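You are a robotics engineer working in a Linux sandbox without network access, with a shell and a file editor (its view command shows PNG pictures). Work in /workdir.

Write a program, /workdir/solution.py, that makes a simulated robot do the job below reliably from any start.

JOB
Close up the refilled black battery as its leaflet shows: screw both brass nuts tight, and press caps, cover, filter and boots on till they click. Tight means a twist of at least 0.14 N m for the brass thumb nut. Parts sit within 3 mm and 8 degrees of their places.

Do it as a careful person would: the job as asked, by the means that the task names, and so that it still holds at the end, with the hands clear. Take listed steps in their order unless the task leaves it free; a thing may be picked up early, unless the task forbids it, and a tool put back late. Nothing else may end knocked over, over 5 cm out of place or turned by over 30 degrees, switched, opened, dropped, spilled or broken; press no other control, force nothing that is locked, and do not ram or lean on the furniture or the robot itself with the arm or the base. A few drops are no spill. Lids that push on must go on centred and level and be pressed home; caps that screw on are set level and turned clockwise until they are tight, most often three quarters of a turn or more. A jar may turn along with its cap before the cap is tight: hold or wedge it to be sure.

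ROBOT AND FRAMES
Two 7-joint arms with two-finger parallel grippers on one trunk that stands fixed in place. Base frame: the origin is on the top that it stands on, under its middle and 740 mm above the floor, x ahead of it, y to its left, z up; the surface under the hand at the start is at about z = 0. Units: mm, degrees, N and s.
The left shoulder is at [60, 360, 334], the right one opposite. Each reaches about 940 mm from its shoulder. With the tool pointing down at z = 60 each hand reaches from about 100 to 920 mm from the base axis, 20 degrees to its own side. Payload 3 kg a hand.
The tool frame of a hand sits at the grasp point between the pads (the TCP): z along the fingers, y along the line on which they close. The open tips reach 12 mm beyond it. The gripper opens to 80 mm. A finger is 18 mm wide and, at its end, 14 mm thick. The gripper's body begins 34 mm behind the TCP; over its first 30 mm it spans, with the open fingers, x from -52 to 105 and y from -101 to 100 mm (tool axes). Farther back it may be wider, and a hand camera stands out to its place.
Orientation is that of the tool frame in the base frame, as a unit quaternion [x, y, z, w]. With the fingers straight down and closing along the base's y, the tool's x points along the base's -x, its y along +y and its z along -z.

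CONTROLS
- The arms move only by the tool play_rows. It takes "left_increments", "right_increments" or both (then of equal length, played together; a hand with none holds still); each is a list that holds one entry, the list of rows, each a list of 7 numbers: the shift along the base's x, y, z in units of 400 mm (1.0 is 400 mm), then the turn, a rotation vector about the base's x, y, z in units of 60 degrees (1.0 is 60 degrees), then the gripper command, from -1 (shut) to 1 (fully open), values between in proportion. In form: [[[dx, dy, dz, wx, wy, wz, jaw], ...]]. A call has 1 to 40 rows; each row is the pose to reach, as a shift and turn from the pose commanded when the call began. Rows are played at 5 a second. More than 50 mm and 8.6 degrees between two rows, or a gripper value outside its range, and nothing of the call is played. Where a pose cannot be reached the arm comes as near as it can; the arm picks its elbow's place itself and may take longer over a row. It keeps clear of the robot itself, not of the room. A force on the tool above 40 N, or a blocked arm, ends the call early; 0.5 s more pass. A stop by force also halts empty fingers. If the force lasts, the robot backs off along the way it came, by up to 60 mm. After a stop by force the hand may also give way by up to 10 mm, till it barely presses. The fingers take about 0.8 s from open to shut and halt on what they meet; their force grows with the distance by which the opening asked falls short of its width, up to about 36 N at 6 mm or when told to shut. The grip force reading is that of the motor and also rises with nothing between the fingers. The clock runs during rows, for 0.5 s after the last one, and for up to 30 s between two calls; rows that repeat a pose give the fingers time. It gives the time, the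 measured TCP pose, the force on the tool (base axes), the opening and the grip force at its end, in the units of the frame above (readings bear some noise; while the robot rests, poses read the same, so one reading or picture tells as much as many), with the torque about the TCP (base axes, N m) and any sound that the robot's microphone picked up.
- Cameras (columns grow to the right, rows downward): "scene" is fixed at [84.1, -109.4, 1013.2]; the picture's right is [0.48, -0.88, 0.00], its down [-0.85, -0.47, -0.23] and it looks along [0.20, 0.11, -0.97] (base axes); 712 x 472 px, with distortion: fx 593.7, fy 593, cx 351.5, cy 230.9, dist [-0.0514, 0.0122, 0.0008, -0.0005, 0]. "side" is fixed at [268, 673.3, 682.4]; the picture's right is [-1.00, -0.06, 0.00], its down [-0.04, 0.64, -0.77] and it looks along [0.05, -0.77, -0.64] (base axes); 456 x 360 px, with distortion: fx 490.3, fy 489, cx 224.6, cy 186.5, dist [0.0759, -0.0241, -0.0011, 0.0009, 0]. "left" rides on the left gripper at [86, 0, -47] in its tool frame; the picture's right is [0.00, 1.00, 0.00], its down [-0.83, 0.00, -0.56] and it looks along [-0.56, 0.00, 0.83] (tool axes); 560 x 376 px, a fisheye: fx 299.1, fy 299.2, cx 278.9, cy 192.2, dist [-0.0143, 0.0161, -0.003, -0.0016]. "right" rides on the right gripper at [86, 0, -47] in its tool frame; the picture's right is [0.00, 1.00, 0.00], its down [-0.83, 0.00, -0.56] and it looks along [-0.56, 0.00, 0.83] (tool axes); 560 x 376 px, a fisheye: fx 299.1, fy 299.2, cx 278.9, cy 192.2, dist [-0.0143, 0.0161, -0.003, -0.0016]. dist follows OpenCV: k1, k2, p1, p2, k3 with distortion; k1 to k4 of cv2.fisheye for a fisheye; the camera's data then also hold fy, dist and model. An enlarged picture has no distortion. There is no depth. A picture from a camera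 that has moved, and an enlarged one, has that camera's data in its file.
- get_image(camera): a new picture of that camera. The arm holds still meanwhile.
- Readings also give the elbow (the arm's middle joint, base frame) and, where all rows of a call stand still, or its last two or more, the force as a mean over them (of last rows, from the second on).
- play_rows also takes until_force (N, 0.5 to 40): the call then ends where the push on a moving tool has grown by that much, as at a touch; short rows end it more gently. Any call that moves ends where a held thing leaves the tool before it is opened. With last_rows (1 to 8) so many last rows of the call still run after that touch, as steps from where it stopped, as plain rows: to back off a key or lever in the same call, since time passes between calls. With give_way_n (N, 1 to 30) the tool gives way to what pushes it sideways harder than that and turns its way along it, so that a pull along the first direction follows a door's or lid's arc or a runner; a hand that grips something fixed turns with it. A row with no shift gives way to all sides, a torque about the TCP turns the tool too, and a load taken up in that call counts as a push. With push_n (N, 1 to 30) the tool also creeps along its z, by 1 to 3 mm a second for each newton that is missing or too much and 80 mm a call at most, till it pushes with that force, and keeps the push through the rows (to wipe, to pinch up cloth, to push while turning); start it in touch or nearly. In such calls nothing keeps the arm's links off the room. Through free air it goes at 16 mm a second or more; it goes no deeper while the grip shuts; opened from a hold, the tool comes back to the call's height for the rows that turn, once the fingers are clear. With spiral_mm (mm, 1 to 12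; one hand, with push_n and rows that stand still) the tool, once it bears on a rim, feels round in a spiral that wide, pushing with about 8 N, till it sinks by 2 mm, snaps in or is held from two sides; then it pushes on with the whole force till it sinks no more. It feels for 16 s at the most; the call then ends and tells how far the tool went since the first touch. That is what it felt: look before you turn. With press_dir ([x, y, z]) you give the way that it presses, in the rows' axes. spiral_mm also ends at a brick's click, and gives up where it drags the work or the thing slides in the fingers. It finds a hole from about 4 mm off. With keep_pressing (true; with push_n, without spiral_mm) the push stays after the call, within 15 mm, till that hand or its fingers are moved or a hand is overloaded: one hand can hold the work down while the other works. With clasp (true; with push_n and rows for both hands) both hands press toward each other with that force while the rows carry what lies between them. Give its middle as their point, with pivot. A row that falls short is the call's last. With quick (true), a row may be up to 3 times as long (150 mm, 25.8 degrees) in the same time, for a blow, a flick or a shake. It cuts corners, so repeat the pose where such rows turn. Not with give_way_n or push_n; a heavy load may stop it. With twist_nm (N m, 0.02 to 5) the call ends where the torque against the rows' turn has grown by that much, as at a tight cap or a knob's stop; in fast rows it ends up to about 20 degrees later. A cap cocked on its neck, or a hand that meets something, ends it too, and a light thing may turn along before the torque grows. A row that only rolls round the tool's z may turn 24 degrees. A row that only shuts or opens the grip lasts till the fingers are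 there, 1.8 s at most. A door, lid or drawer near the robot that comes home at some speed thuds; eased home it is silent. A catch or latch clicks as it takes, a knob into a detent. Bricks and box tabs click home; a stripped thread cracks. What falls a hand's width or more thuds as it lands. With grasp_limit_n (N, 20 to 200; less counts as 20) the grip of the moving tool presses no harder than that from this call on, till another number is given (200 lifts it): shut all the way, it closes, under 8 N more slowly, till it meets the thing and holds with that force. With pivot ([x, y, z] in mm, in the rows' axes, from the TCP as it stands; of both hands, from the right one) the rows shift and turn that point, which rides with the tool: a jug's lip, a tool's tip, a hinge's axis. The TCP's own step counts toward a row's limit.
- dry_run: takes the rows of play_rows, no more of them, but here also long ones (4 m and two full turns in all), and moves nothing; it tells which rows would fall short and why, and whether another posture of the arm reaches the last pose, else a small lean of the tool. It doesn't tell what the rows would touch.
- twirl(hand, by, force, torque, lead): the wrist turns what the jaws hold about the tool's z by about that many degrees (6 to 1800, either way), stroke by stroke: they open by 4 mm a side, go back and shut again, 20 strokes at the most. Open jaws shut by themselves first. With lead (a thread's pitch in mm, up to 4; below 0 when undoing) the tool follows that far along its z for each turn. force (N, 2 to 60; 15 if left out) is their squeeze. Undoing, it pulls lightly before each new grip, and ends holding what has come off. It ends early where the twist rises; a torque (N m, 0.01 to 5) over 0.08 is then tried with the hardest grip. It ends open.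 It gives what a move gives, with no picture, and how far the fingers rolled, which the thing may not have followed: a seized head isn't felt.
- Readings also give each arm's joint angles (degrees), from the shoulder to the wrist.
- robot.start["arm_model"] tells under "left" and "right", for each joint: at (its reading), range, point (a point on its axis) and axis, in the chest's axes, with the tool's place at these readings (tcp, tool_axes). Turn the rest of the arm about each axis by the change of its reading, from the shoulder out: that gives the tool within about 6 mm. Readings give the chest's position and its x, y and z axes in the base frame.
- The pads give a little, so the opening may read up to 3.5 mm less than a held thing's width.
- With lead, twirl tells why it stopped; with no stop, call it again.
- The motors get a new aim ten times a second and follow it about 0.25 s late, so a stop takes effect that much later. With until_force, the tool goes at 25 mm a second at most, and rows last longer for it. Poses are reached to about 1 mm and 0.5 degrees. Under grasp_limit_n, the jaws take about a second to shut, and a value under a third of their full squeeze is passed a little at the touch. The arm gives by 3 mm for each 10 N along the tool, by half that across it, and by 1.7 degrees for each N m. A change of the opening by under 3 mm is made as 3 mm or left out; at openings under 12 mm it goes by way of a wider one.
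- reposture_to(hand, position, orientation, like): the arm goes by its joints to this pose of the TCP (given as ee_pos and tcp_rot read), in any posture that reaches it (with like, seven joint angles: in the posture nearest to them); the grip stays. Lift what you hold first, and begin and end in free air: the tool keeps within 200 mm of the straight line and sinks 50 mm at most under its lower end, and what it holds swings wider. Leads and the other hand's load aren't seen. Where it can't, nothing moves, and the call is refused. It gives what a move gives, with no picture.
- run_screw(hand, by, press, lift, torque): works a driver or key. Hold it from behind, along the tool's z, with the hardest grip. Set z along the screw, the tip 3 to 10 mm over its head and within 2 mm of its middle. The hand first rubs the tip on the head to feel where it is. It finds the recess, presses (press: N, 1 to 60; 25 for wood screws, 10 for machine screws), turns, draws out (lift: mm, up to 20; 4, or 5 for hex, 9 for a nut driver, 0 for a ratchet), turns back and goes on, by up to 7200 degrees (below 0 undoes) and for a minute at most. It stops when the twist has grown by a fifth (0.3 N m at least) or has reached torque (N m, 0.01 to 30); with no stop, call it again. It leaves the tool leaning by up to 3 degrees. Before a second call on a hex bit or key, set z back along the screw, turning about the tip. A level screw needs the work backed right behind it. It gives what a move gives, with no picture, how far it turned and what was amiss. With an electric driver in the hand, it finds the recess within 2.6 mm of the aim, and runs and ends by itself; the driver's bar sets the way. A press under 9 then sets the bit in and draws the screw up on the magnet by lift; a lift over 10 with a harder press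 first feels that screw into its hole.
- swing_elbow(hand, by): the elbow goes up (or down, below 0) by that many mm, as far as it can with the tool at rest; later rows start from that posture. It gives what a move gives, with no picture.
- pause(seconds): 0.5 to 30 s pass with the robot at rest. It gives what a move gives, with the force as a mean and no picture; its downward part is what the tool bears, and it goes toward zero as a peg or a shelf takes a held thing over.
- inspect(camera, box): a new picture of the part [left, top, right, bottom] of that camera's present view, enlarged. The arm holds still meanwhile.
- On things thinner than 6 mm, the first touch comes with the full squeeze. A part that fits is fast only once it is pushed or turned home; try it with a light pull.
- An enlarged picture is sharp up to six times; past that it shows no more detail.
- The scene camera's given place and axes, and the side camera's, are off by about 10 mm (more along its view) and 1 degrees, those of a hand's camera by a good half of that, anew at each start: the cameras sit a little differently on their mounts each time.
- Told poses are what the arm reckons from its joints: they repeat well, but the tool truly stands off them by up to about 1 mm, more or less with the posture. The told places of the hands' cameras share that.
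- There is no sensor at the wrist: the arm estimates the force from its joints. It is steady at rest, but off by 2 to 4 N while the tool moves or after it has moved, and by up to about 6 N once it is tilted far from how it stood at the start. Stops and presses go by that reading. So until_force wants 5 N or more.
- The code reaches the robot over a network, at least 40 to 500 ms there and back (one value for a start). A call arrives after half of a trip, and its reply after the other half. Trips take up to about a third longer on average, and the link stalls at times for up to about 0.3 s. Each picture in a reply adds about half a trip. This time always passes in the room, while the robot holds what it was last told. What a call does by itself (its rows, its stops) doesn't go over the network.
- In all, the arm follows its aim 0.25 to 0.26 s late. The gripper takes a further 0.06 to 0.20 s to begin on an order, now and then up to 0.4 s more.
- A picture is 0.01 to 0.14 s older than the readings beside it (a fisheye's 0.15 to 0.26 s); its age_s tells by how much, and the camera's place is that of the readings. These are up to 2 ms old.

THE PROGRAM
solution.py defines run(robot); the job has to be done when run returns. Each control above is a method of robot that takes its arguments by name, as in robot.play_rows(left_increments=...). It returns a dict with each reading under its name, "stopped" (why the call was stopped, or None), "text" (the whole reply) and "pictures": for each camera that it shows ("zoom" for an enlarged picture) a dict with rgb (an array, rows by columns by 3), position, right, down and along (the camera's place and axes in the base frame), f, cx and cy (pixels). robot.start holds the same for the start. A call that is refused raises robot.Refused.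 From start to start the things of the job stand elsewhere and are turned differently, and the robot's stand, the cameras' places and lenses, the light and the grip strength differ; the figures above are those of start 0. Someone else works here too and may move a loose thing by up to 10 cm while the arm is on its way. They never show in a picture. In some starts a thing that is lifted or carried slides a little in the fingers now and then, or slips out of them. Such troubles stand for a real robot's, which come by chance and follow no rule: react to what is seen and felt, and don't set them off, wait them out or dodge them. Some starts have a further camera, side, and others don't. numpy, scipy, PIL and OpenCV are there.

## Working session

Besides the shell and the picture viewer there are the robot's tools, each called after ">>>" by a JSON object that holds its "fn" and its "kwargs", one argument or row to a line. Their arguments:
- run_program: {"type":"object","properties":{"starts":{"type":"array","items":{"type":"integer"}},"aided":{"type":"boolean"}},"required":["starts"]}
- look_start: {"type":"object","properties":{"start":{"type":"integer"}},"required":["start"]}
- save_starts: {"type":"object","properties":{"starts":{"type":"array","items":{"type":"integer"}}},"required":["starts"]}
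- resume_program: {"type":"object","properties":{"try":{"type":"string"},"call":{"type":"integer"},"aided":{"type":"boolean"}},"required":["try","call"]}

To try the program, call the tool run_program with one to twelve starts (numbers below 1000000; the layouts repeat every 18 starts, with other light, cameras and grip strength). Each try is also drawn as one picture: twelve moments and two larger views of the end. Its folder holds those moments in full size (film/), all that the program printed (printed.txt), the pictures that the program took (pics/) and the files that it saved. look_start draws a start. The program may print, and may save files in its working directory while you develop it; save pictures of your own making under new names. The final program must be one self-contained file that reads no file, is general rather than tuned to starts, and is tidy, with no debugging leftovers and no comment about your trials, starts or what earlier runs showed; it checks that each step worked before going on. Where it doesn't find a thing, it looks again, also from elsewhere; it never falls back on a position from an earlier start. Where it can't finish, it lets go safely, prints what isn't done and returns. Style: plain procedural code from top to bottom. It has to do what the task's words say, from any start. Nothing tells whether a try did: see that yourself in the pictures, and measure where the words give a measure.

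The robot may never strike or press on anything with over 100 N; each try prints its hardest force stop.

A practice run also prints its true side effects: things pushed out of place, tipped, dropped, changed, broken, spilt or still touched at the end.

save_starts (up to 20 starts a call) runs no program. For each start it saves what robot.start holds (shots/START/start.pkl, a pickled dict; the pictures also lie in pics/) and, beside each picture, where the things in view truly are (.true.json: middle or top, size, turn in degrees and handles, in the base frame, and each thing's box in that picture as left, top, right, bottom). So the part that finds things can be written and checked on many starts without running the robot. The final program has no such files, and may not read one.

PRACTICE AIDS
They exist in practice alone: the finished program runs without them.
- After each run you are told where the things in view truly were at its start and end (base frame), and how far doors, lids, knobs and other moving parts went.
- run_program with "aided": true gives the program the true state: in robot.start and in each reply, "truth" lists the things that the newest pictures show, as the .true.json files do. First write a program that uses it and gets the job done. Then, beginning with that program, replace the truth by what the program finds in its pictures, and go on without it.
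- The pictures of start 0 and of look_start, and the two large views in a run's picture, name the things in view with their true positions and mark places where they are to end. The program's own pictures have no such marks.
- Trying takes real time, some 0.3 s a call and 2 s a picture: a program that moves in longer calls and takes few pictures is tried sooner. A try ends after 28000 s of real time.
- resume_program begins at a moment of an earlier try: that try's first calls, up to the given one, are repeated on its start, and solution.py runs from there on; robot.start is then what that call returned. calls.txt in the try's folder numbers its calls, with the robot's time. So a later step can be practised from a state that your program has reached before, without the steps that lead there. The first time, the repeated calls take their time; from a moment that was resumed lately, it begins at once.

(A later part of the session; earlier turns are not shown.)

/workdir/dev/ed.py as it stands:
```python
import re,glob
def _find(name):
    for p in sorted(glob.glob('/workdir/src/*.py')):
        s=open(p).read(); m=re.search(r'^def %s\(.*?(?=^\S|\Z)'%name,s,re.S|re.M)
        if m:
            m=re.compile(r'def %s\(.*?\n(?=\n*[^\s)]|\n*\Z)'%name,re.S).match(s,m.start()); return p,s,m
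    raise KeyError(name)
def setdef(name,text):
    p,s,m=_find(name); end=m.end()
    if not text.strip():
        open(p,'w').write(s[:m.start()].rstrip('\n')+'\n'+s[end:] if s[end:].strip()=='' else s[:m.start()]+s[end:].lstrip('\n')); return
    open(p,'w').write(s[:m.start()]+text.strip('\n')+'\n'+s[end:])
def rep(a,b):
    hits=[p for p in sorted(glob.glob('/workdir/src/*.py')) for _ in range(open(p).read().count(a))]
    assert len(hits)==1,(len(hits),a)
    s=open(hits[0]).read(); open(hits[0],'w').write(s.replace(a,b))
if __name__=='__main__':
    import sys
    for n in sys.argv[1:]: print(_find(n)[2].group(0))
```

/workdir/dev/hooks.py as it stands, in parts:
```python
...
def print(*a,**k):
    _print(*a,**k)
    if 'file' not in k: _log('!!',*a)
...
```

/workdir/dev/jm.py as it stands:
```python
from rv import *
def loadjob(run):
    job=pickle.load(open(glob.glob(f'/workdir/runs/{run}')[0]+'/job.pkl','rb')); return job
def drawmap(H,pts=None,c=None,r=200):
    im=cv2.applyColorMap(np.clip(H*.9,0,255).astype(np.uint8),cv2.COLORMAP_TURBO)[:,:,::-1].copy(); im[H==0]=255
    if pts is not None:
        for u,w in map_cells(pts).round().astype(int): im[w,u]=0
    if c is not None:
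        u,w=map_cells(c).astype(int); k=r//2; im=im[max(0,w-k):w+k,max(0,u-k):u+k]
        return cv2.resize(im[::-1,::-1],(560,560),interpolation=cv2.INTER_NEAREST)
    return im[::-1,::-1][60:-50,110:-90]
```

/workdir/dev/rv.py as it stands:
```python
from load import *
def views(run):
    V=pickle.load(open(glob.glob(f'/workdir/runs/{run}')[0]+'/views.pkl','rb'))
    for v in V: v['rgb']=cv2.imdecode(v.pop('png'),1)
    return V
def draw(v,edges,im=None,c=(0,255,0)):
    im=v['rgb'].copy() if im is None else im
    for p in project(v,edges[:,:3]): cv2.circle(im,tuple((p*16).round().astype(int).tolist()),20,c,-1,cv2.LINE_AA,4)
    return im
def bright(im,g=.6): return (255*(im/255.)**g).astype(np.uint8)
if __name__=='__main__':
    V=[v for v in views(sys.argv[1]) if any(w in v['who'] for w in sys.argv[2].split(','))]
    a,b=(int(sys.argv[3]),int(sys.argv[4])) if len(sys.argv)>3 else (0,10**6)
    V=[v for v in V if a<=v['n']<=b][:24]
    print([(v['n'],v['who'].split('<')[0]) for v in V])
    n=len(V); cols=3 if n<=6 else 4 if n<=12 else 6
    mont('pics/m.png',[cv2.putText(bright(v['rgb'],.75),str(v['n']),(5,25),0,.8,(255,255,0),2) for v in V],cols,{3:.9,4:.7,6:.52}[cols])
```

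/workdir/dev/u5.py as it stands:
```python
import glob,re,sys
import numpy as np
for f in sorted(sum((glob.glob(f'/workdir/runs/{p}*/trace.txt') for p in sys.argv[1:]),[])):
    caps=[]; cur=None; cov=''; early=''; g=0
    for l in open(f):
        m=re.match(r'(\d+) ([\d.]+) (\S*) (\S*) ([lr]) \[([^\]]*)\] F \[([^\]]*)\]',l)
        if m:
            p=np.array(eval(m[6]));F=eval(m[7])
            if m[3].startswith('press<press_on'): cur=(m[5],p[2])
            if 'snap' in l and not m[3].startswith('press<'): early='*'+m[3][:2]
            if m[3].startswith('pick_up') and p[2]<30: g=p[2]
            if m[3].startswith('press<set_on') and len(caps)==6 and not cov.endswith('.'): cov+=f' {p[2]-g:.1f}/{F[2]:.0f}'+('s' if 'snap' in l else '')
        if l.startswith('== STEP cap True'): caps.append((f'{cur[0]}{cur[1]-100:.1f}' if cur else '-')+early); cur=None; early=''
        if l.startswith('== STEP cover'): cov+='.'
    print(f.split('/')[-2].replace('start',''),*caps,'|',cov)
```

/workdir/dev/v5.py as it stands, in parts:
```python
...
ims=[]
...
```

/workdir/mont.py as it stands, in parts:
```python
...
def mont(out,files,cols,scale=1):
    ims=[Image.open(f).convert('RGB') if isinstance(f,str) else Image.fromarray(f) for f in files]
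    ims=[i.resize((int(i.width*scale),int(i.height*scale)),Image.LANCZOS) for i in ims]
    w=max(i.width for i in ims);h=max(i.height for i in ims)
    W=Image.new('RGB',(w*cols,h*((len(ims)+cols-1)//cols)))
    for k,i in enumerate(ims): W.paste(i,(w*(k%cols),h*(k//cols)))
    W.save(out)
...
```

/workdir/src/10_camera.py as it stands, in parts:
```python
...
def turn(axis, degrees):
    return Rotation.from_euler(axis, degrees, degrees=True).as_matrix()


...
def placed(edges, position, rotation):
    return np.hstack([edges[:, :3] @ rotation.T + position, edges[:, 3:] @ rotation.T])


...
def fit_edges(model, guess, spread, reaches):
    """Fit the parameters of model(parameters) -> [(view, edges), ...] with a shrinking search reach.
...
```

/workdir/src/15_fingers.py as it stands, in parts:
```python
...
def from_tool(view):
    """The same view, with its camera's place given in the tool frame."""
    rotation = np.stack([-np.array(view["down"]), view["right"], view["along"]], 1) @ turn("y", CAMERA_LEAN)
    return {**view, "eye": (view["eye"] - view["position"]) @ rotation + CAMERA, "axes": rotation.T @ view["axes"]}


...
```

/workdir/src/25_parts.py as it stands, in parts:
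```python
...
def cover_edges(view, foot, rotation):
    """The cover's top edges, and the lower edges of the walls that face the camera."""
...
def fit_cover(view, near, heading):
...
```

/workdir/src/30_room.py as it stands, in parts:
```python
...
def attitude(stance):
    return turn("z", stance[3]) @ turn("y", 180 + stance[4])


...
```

View /workdir/pics/m.png

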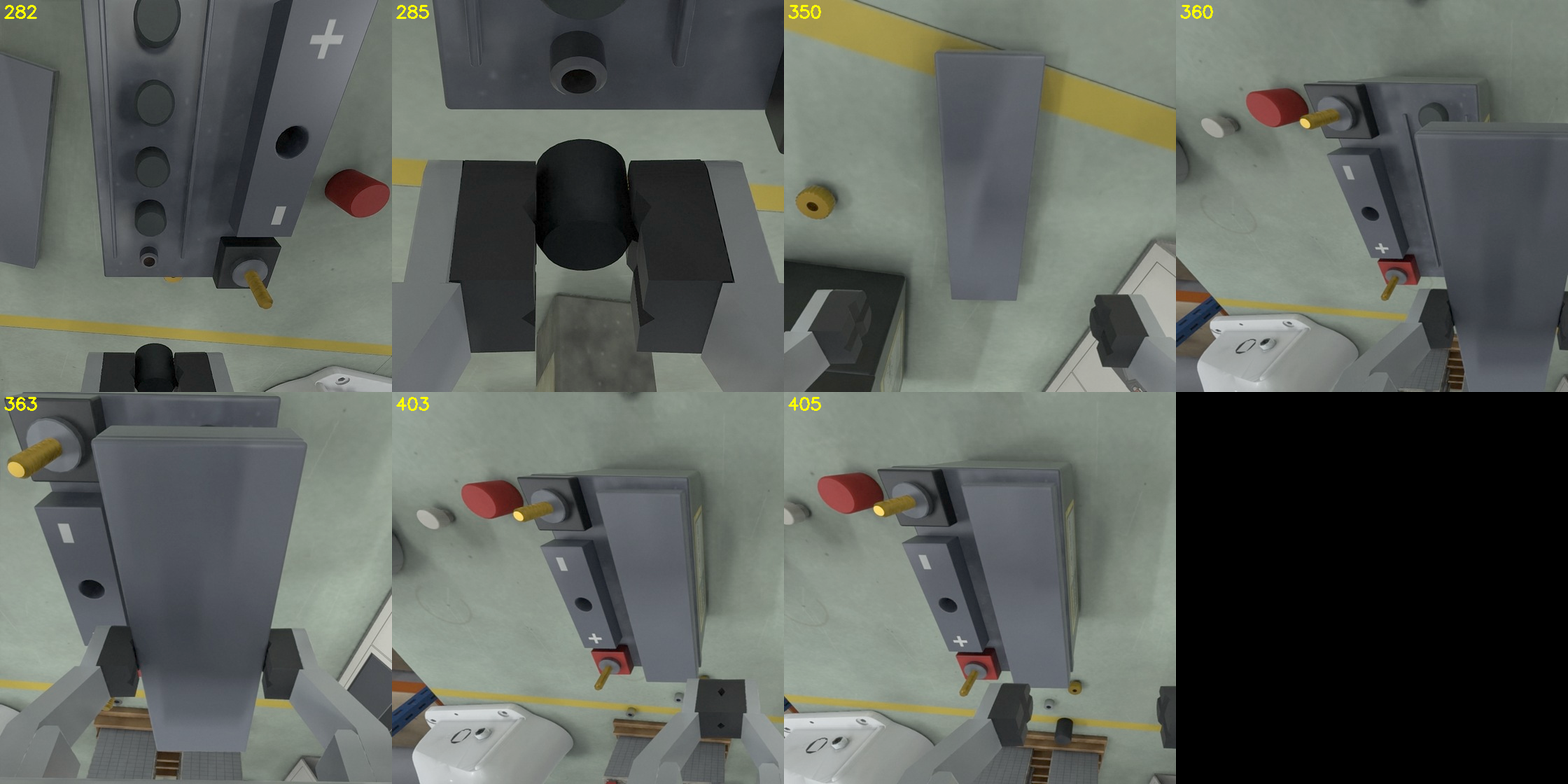

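```bash
cd /workdir && python3 dev/ed.py fit_edges best_shift placed from_tool; cd dev; cat > v6.py <<'E'
from jm import *
import os
C=[]
for d in sorted(glob.glob('/workdir/runs/049*')+glob.glob('/workdir/runs/05[01]*')+glob.glob('/workdir/runs/042*')):
    V=pickle.load(open(d+'/views.pkl','rb'))
    for v in V:
        if v['who'].startswith('measure_hold') and v['held']['kind']=='cover' or (v['who'].startswith('seen_above') and len(v['fitted'])==6):
            v['rgb']=cv2.imdecode(v.pop('png'),1); v['run']=d.split('/')[-1]; C.append(v)
pickle.dump(C,open('covers.pkl','wb')); print(len(C))
E
python3 v6.py; python3 u5.py 049 050 051 | sed 's/ .*|//' | tr '\n' ';'
```

```text
def fit_edges(model, guess, spread, reaches):
    """Fit the parameters of model(parameters) -> [(view, edges), ...] with a shrinking search reach.

    Gives the parameters and the share of the points in view that lie on an edge of the picture.
    """
    guess = values = np.array(guess, float)
    for reach in reaches:
        found = [seek_edges(view, edges, reach) for view, edges in model(values)]

        def misses(trial):
            return np.concatenate([np.sum((project(view, edges[:, :3]) - at) * normals, 1)
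                                   for (view, edges), (at, normals, _) in zip(model(trial), found)])

        strength = weight = np.concatenate([item[2] for item in found])
        for _ in range(3):
            values = least_squares(lambda v: np.r_[misses(v) * weight, (v - guess) / spread], values,
                                   method="lm", max_nfev=3 * len(guess) + 3).x
            weight = strength / np.sqrt(1 + (misses(values) / (0.2 * reach)) ** 2)
    shown = sum(inside(view, project(view, edges[:, :3]), 5).sum() for view, edges in model(values))
    hits = (np.abs(misses(values)) < 0.5 * reaches[-1]) & (strength > 0.15)
    return values, hits.sum() / max(shown, 0.5 * len(hits))

def best_shift(view, edges, shifts, blur):
    """The shift of an edge model, out of the given ones, that lays it best on the picture's edges."""
    image = cv2.GaussianBlur(view["rgb"].astype(np.float32), (0, 0), blur)
    down, right = np.gradient(image, axis=(0, 1))
    tensor = np.stack([(right * right - down * down).sum(2), 2 * (right * down).sum(2)], -1)
    tensor /= np.linalg.norm(tensor, axis=2, keepdims=True) + (14 / blur) ** 2
    across, up = edge_pixels(view, edges)[1].T
    wanted = np.stack([across * across - up * up, 2 * across * up], -1)
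    scores = []
    for some in np.array_split(shifts, 1 + len(shifts) // 2000):
        pixels = project(view, edges[:, :3] + some[:, None])
        scores.append(np.mean(np.sum(sample(tensor, pixels) * wanted, -1) * inside(view, pixels), 1))
    scores = np.concatenate(scores)
    return shifts[np.argmax(scores)], scores.max()

def placed(edges, position, rotation):
    return np.hstack([edges[:, :3] @ rotation.T + position, edges[:, 3:] @ rotation.T])

def from_tool(view):
    """The same view, with its camera's place given in the tool frame."""
    rotation = np.stack([-np.array(view["down"]), view["right"], view["along"]], 1) @ turn("y", CAMERA_LEAN)
    return {**view, "eye": (view["eye"] - view["position"]) @ rotation + CAMERA, "axes": rotation.T @ view["axes"]}

56
049_139  98.8/1 97.7/20s.;049_140  99.2/3 98.1/-0s.;049_141  97.9/-1s.;049_142  98.1/-3s.;049_143  99.0/3 97.8/0s.;049_144 ;049_145  83.4/2 82.3/1s.;049_146  99.4/1 98.1/1s.;049_147  99.3/0 97.9/-2s.;049_148  98.9/2 98.0/-0s.;049_149  99.2/0 97.8/0s.;049_150  98.9/2 97.6/1s.;050_139  99.2/-1 97.9/-1s.;050_144  98.0/-1s.;050_151  98.4/8 98.4/7 98.4/8.;050_152  98.9/8 98.1/2s.;050_153  97.5/2s.;050_154  99.8/1 98.3/-1s.;050_155  99.3/0 98.0/0s.;050_156  80.5/7 80.5/6 79.2/2s.;050_157 .;050_158  98.9/5 98.0/7s.;050_159  99.3/-1 99.2/-1 97.9/-0s.;050_160  98.4/-0s.;051_145  80.2/-0s.;051_159  81.7/1 80.0/2s.;051_161  79.8/0s.;051_162  79.8/3 80.7/0 79.7/1.;051_163  79.2/1s.;051_164  81.1/1 80.0/1s.;051_165  81.1/6 81.1/6 79.9/4s.;051_166  80.6/2 79.7/-2s.;051_167  80.0/1s.;051_168  80.7/3 80.6/6 78.8/0s.;051_169  81.3/4 81.3/2 80.1/1s.;051_170  81.4/3 80.1/-0s.;
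```

```bash
cd /workdir/dev; cat > v6.py <<'E'
from jm import *
C=pickle.load(open('covers.pkl','rb')); ims=[]
for v in C:
    if not v['held']: continue
    held=v['held']; w=from_tool(v); up=attitude([0,0,0,0,held['tilt']]).T
    def model(p): return [(w,cover_edges(w,held['foot']+up@p[:3],up@turn('y',p[3]) if len(p)>3 else up))]
    a,s=fit_edges(model,[0,0,0],5.0,(12,8,5,3,2.5))
    b,t=fit_edges(model,[0,0,0,0],5.0,(12,8,5,3,2.5))
    print(v['run'][9:],held['foot'].round(0),held['tilt'],a.round(1),round(s,2),'|',b.round(1),round(t,2))
    if '162' in v['run'] or '166' in v['run']: ims.append(draw(w,model([0,0,0])[0][1],draw(w,model(b)[0][1],bright(v['rgb'])),(255,0,0)))
mont('/workdir/pics/m.png',ims,3,1.0)
E
python3 v6.py
```

```text
127 [ 0.  0. 17.] 0.0 [ 0.4 -0.2 -0.5] 0.89 | [ 0.2 -0.1 -0.1  0.3] 0.95
128 [ 0.  0. 18.] 0.0 [-0.1 -0.2 -0.4] 0.66 | [-0.1 -0.2 -0.2  0.1] 0.59
129 [-0.  0. 18.] 0.0 [ 0.2  0.  -0.5] 0.9 | [ 0.3  0.  -0.5 -0.1] 0.88
130 [-0. -0. 19.] 0.0 [-1.6  0.1  2.3] 0.34 | [-1.4  0.1  2.3 -0.2] 0.31
130 [ 0. -0. 18.] 0.0 [-0.  -0.1 -0.3] 0.81 | [ 0.  -0.1 -0.3 -0. ] 0.76
131 [-0. -0. 17.] 0.0 [ 0.2 -0.   0.3] 0.93 | [ 0.2 -0.   0.4 -0.1] 0.93
132 [ 0.  0. 18.] 0.0 [-0.3  0.1 -0.2] 0.84 | [-0.3  0.1 -0.2  0. ] 0.83
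133 [-0. -0. 18.] 0.0 [ 0.3  0.3 -0.9] 0.71 | [-0.2  0.  -0.1  0.6] 0.89
134 [ 0. -0. 18.] 0.0 [ 0.1  0.  -0.3] 0.91 | [ 0.   0.  -0.2  0.1] 0.91
135 [-0.  0. 18.] 0.0 [-0.3 -0.2 -0.3] 0.73 | [-0.4 -0.2 -0.2  0.1] 0.69
136 [-0. -0. 18.] 0.0 [-0.3  0.1  0.1] 0.84 | [-0.1  0.  -0.3 -0.3] 0.8
137 [-0. -0. 18.] 0.0 [-0.  -0.2 -0.1] 0.91 | [-0.1 -0.2 -0.2  0.1] 0.88
138 [ 1.  0. 18.] 0.0 [-0.9  0.  -0.5] 0.81 | [-0.9  0.  -0.5  0. ] 0.8
139 [ 0.  0. 18.] 0.0 [ 0.5 -0.1 -0.4] 0.64 | [-0.4 -0.8  1.1  1. ] 0.89
140 [ 0.  0. 18.] 0.0 [-0.2  0.1  0.1] 0.68 | [ 0.4  0.2  0.3 -1.2] 0.61
141 [ 0.  0. 18.] 0.0 [-0.  -0.  -0.2] 0.71 | [ 0.1  0.  -0.3 -0.3] 0.82
142 [ 0.  0. 18.] 0.0 [ 0.5  0.1 -0. ] 0.77 | [0.4 0.  0.1 0.2] 0.84
143 [ 0. -0. 18.] 0.0 [ 0.5 -0.1 -0.2] 0.64 | [ 0.5 -0.1 -0.2 -0. ] 0.66
145 [-0. -0. 18.] 0.0 [-0.4 -0.1  0.1] 0.73 | [-0.4 -0.1 -0.1 -0.3] 0.76
146 [-0.  0. 18.] 0.0 [ 0.1 -0.1 -0.5] 0.77 | [ 0.1 -0.1 -0.6 -0. ] 0.81
147 [-0.  0. 18.] 0.0 [ 0.7  0.1 -0.1] 0.7 | [ 0.6  0.1 -0.   0.2] 0.68
148 [-0. -0. 17.] 0.0 [0.1 0.4 0.1] 0.09 | [ 0.4 -0.9  0.3  0.1] 0.1
148 [ 0. -0. 18.] 0.0 [ 0.8  0.  -0.2] 0.77 | [ 0.7 -0.   0.1  0.3] 0.83
149 [ 1. -0. 18.] 0.0 [ 0.2 -0.2  0.2] 0.77 | [ 0.3 -0.1  0.1 -0.2] 0.77
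150 [ 0.  0. 18.] 0.0 [0.1 0.  0. ] 0.7 | [0.  0.  0.2 0.2] 0.8
139 [-0. -0. 18.] 0.0 [ 0.6 -0.2 -0.5] 0.79 | [ 0.  -0.7  0.6  0.8] 0.83
144 [-0. -0. 18.] 0.0 [ 1.2 -0.2 -0.3] 0.8 | [ 1.7  0.2  0.5 -3. ] 0.66
151 [-0.  0. 18.] 0.0 [-0.2 -0.   0.3] 0.6 | [-0.2 -0.   0.3 -0. ] 0.57
152 [-0.  0. 17.] 0.0 [ 0.2  0.  -0.8] 0.87 | [-0.  -0.1 -0.3  0.4] 0.93
153 [-0.  0. 18.] 0.0 [ 0.2 -0.1 -0.3] 0.8 | [-0.1 -0.2  0.2  0.4] 0.91
154 [-9.  0. 18.] 0.0 [ 0.2  0.  -0.4] 0.71 | [ 0.3  0.1 -0.4  0. ] 0.74
155 [-0. -0. 18.] 0.0 [ 0.6 -0.3 -0.2] 0.81 | [ 0.6 -0.4  0.2 -0.1] 0.64
156 [ 0. -0. 19.] 0.0 [0.1 0.  0.8] 0.71 | [-0.1  0.   1.1  0.4] 0.86
157 [-0.  0. 18.] 0.0 [ 0.2 -0.  -0.3] 0.68 | [ 0.  -0.1 -0.2  0.2] 0.85
158 [-0.  0. 18.] 0.0 [-0.5  0.1  0.1] 0.55 | [-0.5  0.2  0.1 -0.6] 0.5
159 [ 0. -0. 18.] 0.0 [ 0.4  0.1 -0.2] 0.82 | [ 0.2  0.1 -0.2  0.3] 0.86
160 [-0. -0. 18.] 0.0 [-0.8 -0.1  0.2] 0.9 | [-0.6 -0.1  0.1  0. ] 0.93
145 [-0. -0. 17.] 0.0 [-0.4 -0.1 -0.3] 0.76 | [ 0.1 -0.4 -1.2 -0.7] 0.73
159 [-0. -0. 18.] 0.0 [ 1.3  0.1 -0.4] 0.91 | [ 2.4  0.  -0.6 -3.1] 0.63
161 [ 0. -0. 18.] 0.0 [ 0.2 -0.1 -0.4] 0.88 | [ 0.3 -0.1 -0.6 -0.1] 0.84
162 [ 0. -0. 18.] 0.0 [-0.8 -0.1  0.7] 0.57 | [-0.5 -0.1  0.2 -0.4] 0.64
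163 [ 0.  0. 17.] 0.0 [-0.1 -0.   0.4] 0.86 | [ 0.   0.   0.2 -0.2] 0.91
164 [-1.  0. 18.] 0.0 [ 0.1 -0.1 -0.2] 0.57 | [-0.2 -0.1 -0.1  0.8] 0.7
165 [ 0. -0. 18.] 0.0 [ 0.2 -0.   0.2] 0.93 | [ 1.  -0.   0.2  0.2] 0.93
166 [ 0.  0. 18.] 0.0 [-1.8  0.2  2.7] 0.29 | [-6.   0.1  0.7  7.7] 0.66
166 [-0.  0. 18.] 0.0 [0.8 0.1 0.2] 0.87 | [0.8 0.1 0.2 0.1] 0.86
167 [-0. -0. 18.] 0.0 [0.1 0.  0.1] 0.8 | [ 0.  -0.   0.1  0.3] 0.86
168 [ 0.  0. 18.] 0.0 [ 0.3 -0.1  1. ] 0.62 | [ 0.3 -0.1  1.1 -0.1] 0.59
169 [ 0.  0. 18.] 0.0 [ 0.3  0.1 -0.5] 0.74 | [0.1 0.1 0.1 0.5] 0.89
170 [-0. -0. 18.] 0.0 [-0.1  0.  -0.4] 0.94 | [-0.2  0.  -0.3  0.1] 0.94
```

View /workdir/pics/m.png

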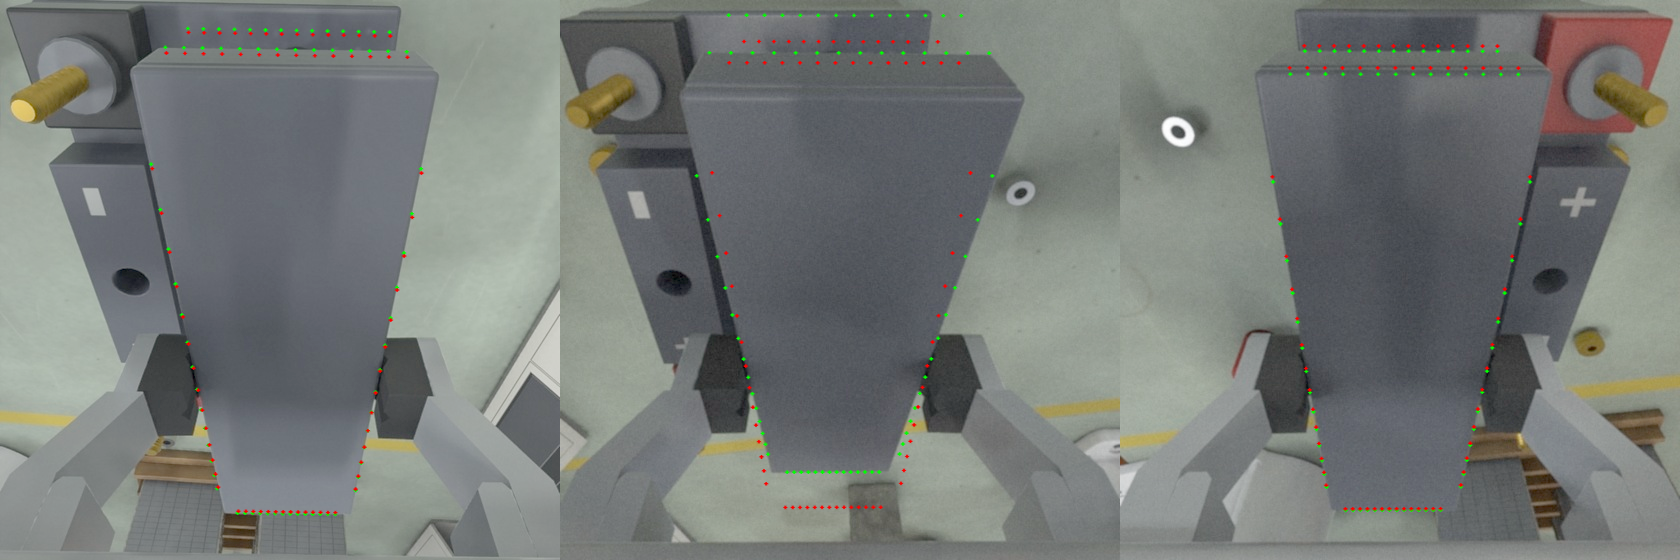

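```bash
cd /workdir/dev; cat > v6.py <<'E'
from jm import *
C=pickle.load(open('covers.pkl','rb')); ims=[]; t0=time.time()
for v in C:
    if not v['held']: continue
    held=v['held']; w=from_tool(v); up=attitude([0,0,0,0,held['tilt']]).T
    e=cover_edges(w,held['foot'],up)-[*held['foot'],0,0,0]
    def model(p): return [(w,placed(e,held['foot']+p[:3],turn('y',p[3])))]
    F=sorted((fit_edges(model,[x,0,z,0],5.0,(10,6,4)) for x in range(-6,7,2) for z in (0,3)),key=lambda f:-f[1])
    b,t=F[0]; o=next((f for f in F if abs(f[0][0]-b[0])>1.2),F[0])
    print(v['run'][9:],b.round(1),round(t,2),'|',o[0].round(1),round(o[1],2))
    if '162' in v['run'] or '166' in v['run']: ims.append(draw(w,model(b)[0][1],bright(v['rgb'])))
mont('/workdir/pics/m.png',ims,3,1.0); print((time.time()-t0)/50)
E
python3 v6.py | tr -s ' ' | paste - - | cut -c1-170
```

```text
127 [ 0.1 -0.1 0.1 0.3] 1.06 | [-2.1 -0. 0.2 0.8] 0.79	128 [ 0.1 -0.2 0.3 0.1] 0.9 | [ 2. -0.2 0.2 -0.3] 0.88
129 [-0.2 0. 0.5 0. ] 0.9 | [4.1 0.1 0.4 0.2] 0.77	130 [-2.5 0.3 -2. 4.3] 0.53 | [-3.9 -0. -2.7 1.5] 0.43
130 [ 0. -0.1 0.3 -0. ] 0.89 | [ 1.4 -0.1 0.3 -0.4] 0.8	131 [-0.2 -0. -0.4 -0.1] 0.95 | [-4.2 -0. -0.3 0.1] 0.73
132 [0.3 0.1 0.2 0. ] 0.84 | [-3.8 0.1 0.6 0.7] 0.77	133 [0.2 0. 0.1 0.5] 0.93 | [ 1.6 -0. -0. 0.3] 0.79
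134 [-0. 0. 0.2 0.1] 0.94 | [-3.6 0.1 0.4 0.7] 0.79	135 [ 0.4 -0.2 0.3 0.1] 0.84 | [-4.4 -0.1 0.8 1. ] 0.71
136 [ 0.1 0. 0.3 -0.3] 0.86 | [-2.4 0.1 0.3 0.3] 0.79	137 [ 0.1 -0.2 0.2 0.1] 0.95 | [ 5.1 -0.3 0. -0.4] 0.86
138 [-0.2 0. 0.6 0.2] 0.87 | [ 1.3 0. 0.4 -0. ] 0.83	139 [ 0.3 -0.7 -1. 1. ] 0.93 | [-4.8 -0. 0.6 1.1] 0.74
140 [ 2.2 0.1 -0. 0.2] 0.75 | [-2.7 0.1 -0. 0.2] 0.75	141 [-0.1 0. 0.4 -1.2] 0.89 | [ 6. -0. 0.2 -0.1] 0.8
142 [-0.4 0. -0.1 0.2] 0.9 | [-2.9 0.1 0.1 0.7] 0.79	143 [ 1.3 -0.1 -0.3 -0.1] 0.96 | [-0.5 -0.1 0.1 0.1] 0.87
145 [-0.3 -0.1 0.1 -0.1] 0.9 | [ 4.8 -0. -0.4 -1. ] 0.82	146 [-0.1 -0.1 0.5 -0. ] 0.84 | [-3.5 -0.1 0.7 0.7] 0.71
147 [-1.4 -0.4 1.1 -1.7] 0.84 | [ 2.6 0.1 -0.1 -0.9] 0.82	148 [ 0.6 -0.1 -3.1 2.4] 0.36 | [ 4.6 -0.8 2.9 -6.8] 0.36
148 [-0.7 -0. -0.1 0.3] 0.87 | [-3.6 -0. 0.1 0.8] 0.73	149 [-0.2 -0.1 0.2 0.2] 0.96 | [-4.3 -0.1 -0. -0.1] 0.77
150 [ 6.7 -0.1 -1.2 -1.2] 0.84 | [ 0. 0. -0.1 0.1] 0.8	139 [-0.1 -0.6 -0.5 0.7] 0.91 | [ 2.9 -0.2 0. -0.6] 0.8
144 [-1.5 0. 0.2 -1.6] 0.88 | [ 1.6 -0.1 0.2 -0.8] 0.88	151 [ 0.2 -0. -0.3 -0.1] 0.86 | [ 6.1 -0.1 -0.9 -1.1] 0.82
152 [ 0. -0.1 0.3 0.4] 0.94 | [ 5.3 -0.2 -0.3 -0.8] 0.8	153 [ 0.1 -0.2 -0.2 0.4] 1.0 | [ 3.7 -0.3 -0.4 -0.5] 0.76
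154 [-0.2 -0. 0.4 -0. ] 0.84 | [-4. -0.1 0.6 0.8] 0.74	155 [-0.7 -0.4 -0.6 -0.8] 0.9 | [ 3.8 -0.3 -0.3 -0.8] 0.77
156 [ 0.1 0. -1.1 0.4] 0.86 | [-3.1 0. -0.8 1. ] 0.76	157 [-0. -0.1 0.2 0.2] 1.02 | [ 5.3 0. 0. -1.1] 0.84
158 [ 2.7 0.1 -0.1 -0.1] 0.85 | [-1.8 0. 0.1 0.7] 0.8	159 [-0.3 0.1 0.2 0.3] 0.95 | [ 6.8 0.1 0.2 -0.2] 0.8
160 [ 0.4 -0.1 -0.1 0.1] 1.0 | [-1.4 -0.1 -0.2 0. ] 0.84	145 [ 0.2 -0.1 0.6 -0.3] 0.81 | [ 2.5 -0. -0. -0.3] 0.76
159 [-1.1 0.1 0.3 0.3] 0.96 | [ 6.4 0.1 0.4 -0. ] 0.84	161 [ 0.1 -0.1 0.6 -0.2] 0.98 | [-2.2 -0.1 0.7 0.3] 0.74
162 [ 5.8 -0.3 -1.1 -1.4] 0.86 | [-2.3 -0.1 0.1 0.1] 0.86	163 [-0. 0. -0.1 -0.2] 0.94 | [ 1.3 0. -0.3 -0.5] 0.79
164 [ 0.1 -0.1 0.2 0.7] 0.77 | [-1.8 -0.2 0.1 0.3] 0.68	165 [-1.1 -0. -0.2 0.3] 0.98 | [ 6. -0.1 -0.2 0.1] 0.62
166 [1.1 0.1 0.6 8.5] 0.81 | [ 6. 0.1 -0.7 7.7] 0.8	166 [-0.8 0.1 -0.2 0.1] 0.91 | [-3.8 0.1 0.1 0.7] 0.74
167 [0. 0. 0. 0.4] 0.91 | [ 7.3 -0. -0.1 0.3] 0.83	168 [-0.1 0. -1.1 0.4] 0.75 | [-3.4 -0.1 -1.1 0.1] 0.71
169 [-0.2 0.1 0.2 0.3] 0.89 | [-3.1 0.2 0.2 1.2] 0.79	170 [0.2 0. 0.3 0.1] 0.91 | [-2.9 0. 0.6 0.8] 0.79
0.19346065521240235	
```

```bash
cd /workdir/dev; python3 ed.py seek_edges box_edges line_edges; grep -B8 -A4 "sight cover" ../runs/051_start162/trace.txt | cut -c1-140 | head -16; cat > v6.py <<'E'
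from jm import *
V=views('051_start162'); v=[v for v in V if v['n']==350][0]
t=[t for t in v['things'] if t['kind']=='cover'][0]; print(t)
s=fit_cover(v,t['at'],t['heading']); print(s)
im=draw(v,cover_edges(v,np.array([*s['at'],0]),turn('z',s['heading'])),bright(v['rgb'],.8))
w=[v for v in V if v['n']==363][0]
mont('/workdir/pics/m.png',[cv2.resize(im[40:460,130:430],None,fx=2,fy=2),cv2.resize(bright(w['rgb'],.8),(840,840))[:,120:720].copy()],2,1.0)
E
python3 v6.py
```

```text
def seek_edges(view, edges, reach):
    """For each model point: the picture's edge within reach pixels, its normal and its weight."""
    pixels, normals = edge_pixels(view, edges)
    steps = np.arange(-reach - 3, reach + 3.01, 0.25)
    probes = (pixels[:, None] + steps[:, None] * normals[:, None]).astype(np.float32)
    image, along = view["rgb"].astype(np.float32), (normals[:, None, ::-1] * [1, -1]).astype(np.float32)
    colours = np.mean([cv2.remap(image, probes + aside * along, None, cv2.INTER_LINEAR, borderMode=cv2.BORDER_REPLICATE)
                       for aside in (-1.5, -0.5, 0.5, 1.5)], 0)
    slope = 4 * np.linalg.norm(ndimage.gaussian_filter1d(colours, 3, axis=1, order=1), axis=2)
    peaks = (slope >= np.roll(slope, 1, 1)) & (slope > np.roll(slope, -1, 1)) & (np.abs(steps) <= reach)
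    best = np.argmax(slope * peaks * np.exp(-(steps / reach) ** 2), 1)
    strength = (slope * peaks * np.clip(130 / (colours.mean(2) + 20), 1, 2.5))[np.arange(len(best)), best]
    weight = np.clip((strength - 4) / 16, 0, 1) * inside(view, pixels, 5)
    return pixels + steps[best, None] * normals, normals, weight

def box_edges(x0, x1, y0, y1, z, count):
    corners = [(x0, y0, z), (x1, y0, z), (x1, y1, z), (x0, y1, z)]
    return np.vstack([line_edges(corners[i - 1], corners[i], count) for i in range(4)])

def line_edges(start, end, count):
    start, end = np.array(start, float), np.array(end, float)
    points = start + (end - start) * np.linspace(0.12, 0.88, count)[:, None]
    return np.hstack([points, np.tile(unit(end - start), (count, 1))])

343 533.0 travel<look_down  l [404.1, 159.7, 273.7] F [1.1, 1.0, -2.2] Tz -0.01 w 39.9 0.1  
344 535.4 travel<look_down  l [414.9, 156.3, 332.9] F [-0.1, -0.8, -2.4] Tz -0.1 w 39.9 0.1  
  chose (0.4, 'left', [414.0, 156.0, 333.0, -19.0, 34.0], [-29, -4, 55, 119, 7, 97, 5])
345 536.7 look_down<look_again  l [414.9, 156.2, 332.9] F [-0.1, -0.8, -2.4] Tz -0.11 w 80.0 0.0  
  battery [302.65  12.55  -2.43  96.28] 0.95 57
348 541.3 travel<fetch  l [372.5, 168.7, 87.4] F [-2.2, 0.5, -0.5] Tz -0.06 w 80.0 0.2  
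  chose (0.0, 'left', [373.0, 168.0, 18.0, -75.0, 0.0], [-21, 5, 48, 162, -15, 16, -32])
349 542.2 pick_up<fetch  l [372.6, 168.7, 87.5] F [-2.2, 0.5, -0.5] Tz -0.06 w 80.0 0.0  
  sight cover [373.4 169.6] 0.74
351 543.6 pick_up<fetch  l [372.6, 168.7, 87.4] F [-2.1, 0.5, -0.4] Tz -0.06 w 52.9 0.2  
352 547.1 lower<pick_up  l [373.7, 169.5, 26.9] F [-0.5, 0.2, 0.1] Tz -0.11 w 52.9 0.0  
353 548.9 lower<pick_up  l [373.8, 169.5, 17.9] F [0.3, -0.1, 1.4] Tz -0.04 w 52.9 0.0  
354 550.5 pick_up<fetch  l [373.9, 169.4, 18.0] F [-0.1, -0.5, 0.4] Tz -0.1 w 43.0 34.7  
{'kind': 'cover', 'at': array([372.53, 168.21]), 'heading': np.float64(105.28447629845043), 'score': np.float64(0.8174270505585333), 'round': 15}
{'kind': 'cover', 'at': array([373.38, 169.64]), 'heading': np.float64(105.20696241200365), 'score': np.float64(0.7714285714285715)}
```

View /workdir/pics/m.png

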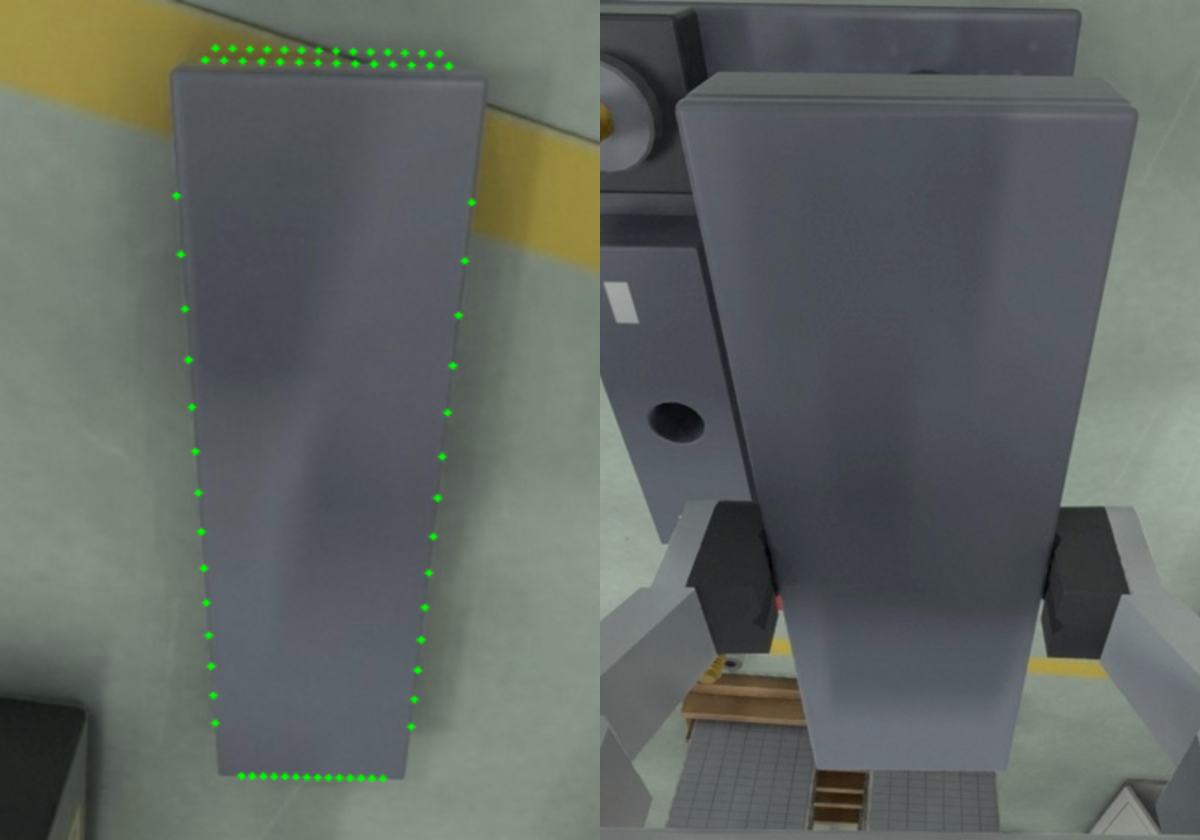

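```bash
cd /workdir && cp -r src dev/src_bak11 && ls src && wc -l src/*.py && python3 dev/ed.py cover_edges fit_cover line_edges measure_hold fit_edges 2>&1 | head -200
```

```text
00_head.py
10_camera.py
15_fingers.py
20_battery.py
25_parts.py
30_room.py
40_move.py
50_look.py
60_pick.py
70_fit.py
80_run.py
   46 src/00_head.py
  163 src/10_camera.py
   30 src/15_fingers.py
   82 src/20_battery.py
  217 src/25_parts.py
  212 src/30_room.py
  322 src/40_move.py
  195 src/50_look.py
  368 src/60_pick.py
  244 src/70_fit.py
  117 src/80_run.py
 1996 total
def cover_edges(view, foot, rotation):
    """The cover's top edges, and the lower edges of the walls that face the camera."""
    length, width, height = COVER
    x, y, _ = (view["eye"] - foot) @ rotation
    facing = np.repeat([x < -length, y < -width, x > length, y > width], 14)
    return placed(np.vstack([box_edges(0.3 - length, length - 0.3, 0.3 - width, width - 0.3, height - 0.3, 14),
                             box_edges(-length, length, -width, width, 0.3, 14)[facing]]), foot, rotation)

def fit_cover(view, near, heading):
    foot = np.array([near[0], near[1], 0.0])
    edges = cover_edges(view, foot, turn("z", heading))
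    span = np.arange(-6, 6.1, 1.0)
    shift = best_shift(view, edges, lattice(span, span, [0]), 2.0)[0]

    def model(values):
        return [(view, placed(edges - [*foot, 0, 0, 0], [*values[:2], 0], turn("z", values[2])))]

    fits = [fit_edges(model, [x, y, 0], 5.0, (8, 5, 3, 2.5)) for x, y, _ in (foot, foot + shift)]
    values, score = max(fits, key=lambda fit: fit[1])
    return {"kind": "cover", "at": values[:2], "heading": heading + values[2], "score": score}

def line_edges(start, end, count):
    start, end = np.array(start, float), np.array(end, float)
    points = start + (end - start) * np.linspace(0.12, 0.88, count)[:, None]
    return np.hstack([points, np.tile(unit(end - start), (count, 1))])

def measure_hold(job):
    """See that the part is upright in the fingers, and how far it has slid in them."""
    held = job["held"]
    hand, kind = held["hand"], held["kind"]
    length, _, height = thing_block(held)
    position, rotation = tool_pose(job, hand)
    upright = attitude([0, 0, 0, 0, held["tilt"]]).T
    view = from_tool(look_at(job, hand, position + rotation @ held["foot"] + height / 2 * UP, length + 17))
    if kind == "cover":
        edges = cover_edges(view, held["foot"], upright)
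    else:
        edges = part_edges(view, kind, held["foot"], upright[:, 2])
        if kind in SOFT_GRIP:
            edges[:, [1, 4]] *= min(1, (job["now"][hand + "_grip_width"] + 0.3) / (2 * length))
    shift, score = max((fit_along(view, edges, upright.T[1:], (1.0, span)) for span in (1.0, 3.5, 7.0)),
                       key=lambda fit: fit[1] - 0.03 * np.linalg.norm(fit[0]))
    if score < 0.4:
        raise Setback(f"the {kind} sits askew in the fingers")
    held["foot"] = held["foot"] + shift * [1, 0, 1]

def fit_edges(model, guess, spread, reaches):
    """Fit the parameters of model(parameters) -> [(view, edges), ...] with a shrinking search reach.

    Gives the parameters and the share of the points in view that lie on an edge of the picture.
    """
    guess = values = np.array(guess, float)
    for reach in reaches:
        found = [seek_edges(view, edges, reach) for view, edges in model(values)]

        def misses(trial):
            return np.concatenate([np.sum((project(view, edges[:, :3]) - at) * normals, 1)
                                   for (view, edges), (at, normals, _) in zip(model(trial), found)])

        strength = weight = np.concatenate([item[2] for item in found])
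        for _ in range(3):
            values = least_squares(lambda v: np.r_[misses(v) * weight, (v - guess) / spread], values,
                                   method="lm", max_nfev=3 * len(guess) + 3).x
            weight = strength / np.sqrt(1 + (misses(values) / (0.2 * reach)) ** 2)
    shown = sum(inside(view, project(view, edges[:, :3]), 5).sum() for view, edges in model(values))
    hits = (np.abs(misses(values)) < 0.5 * reaches[-1]) & (strength > 0.15)
    return values, hits.sum() / max(shown, 0.5 * len(hits))
```

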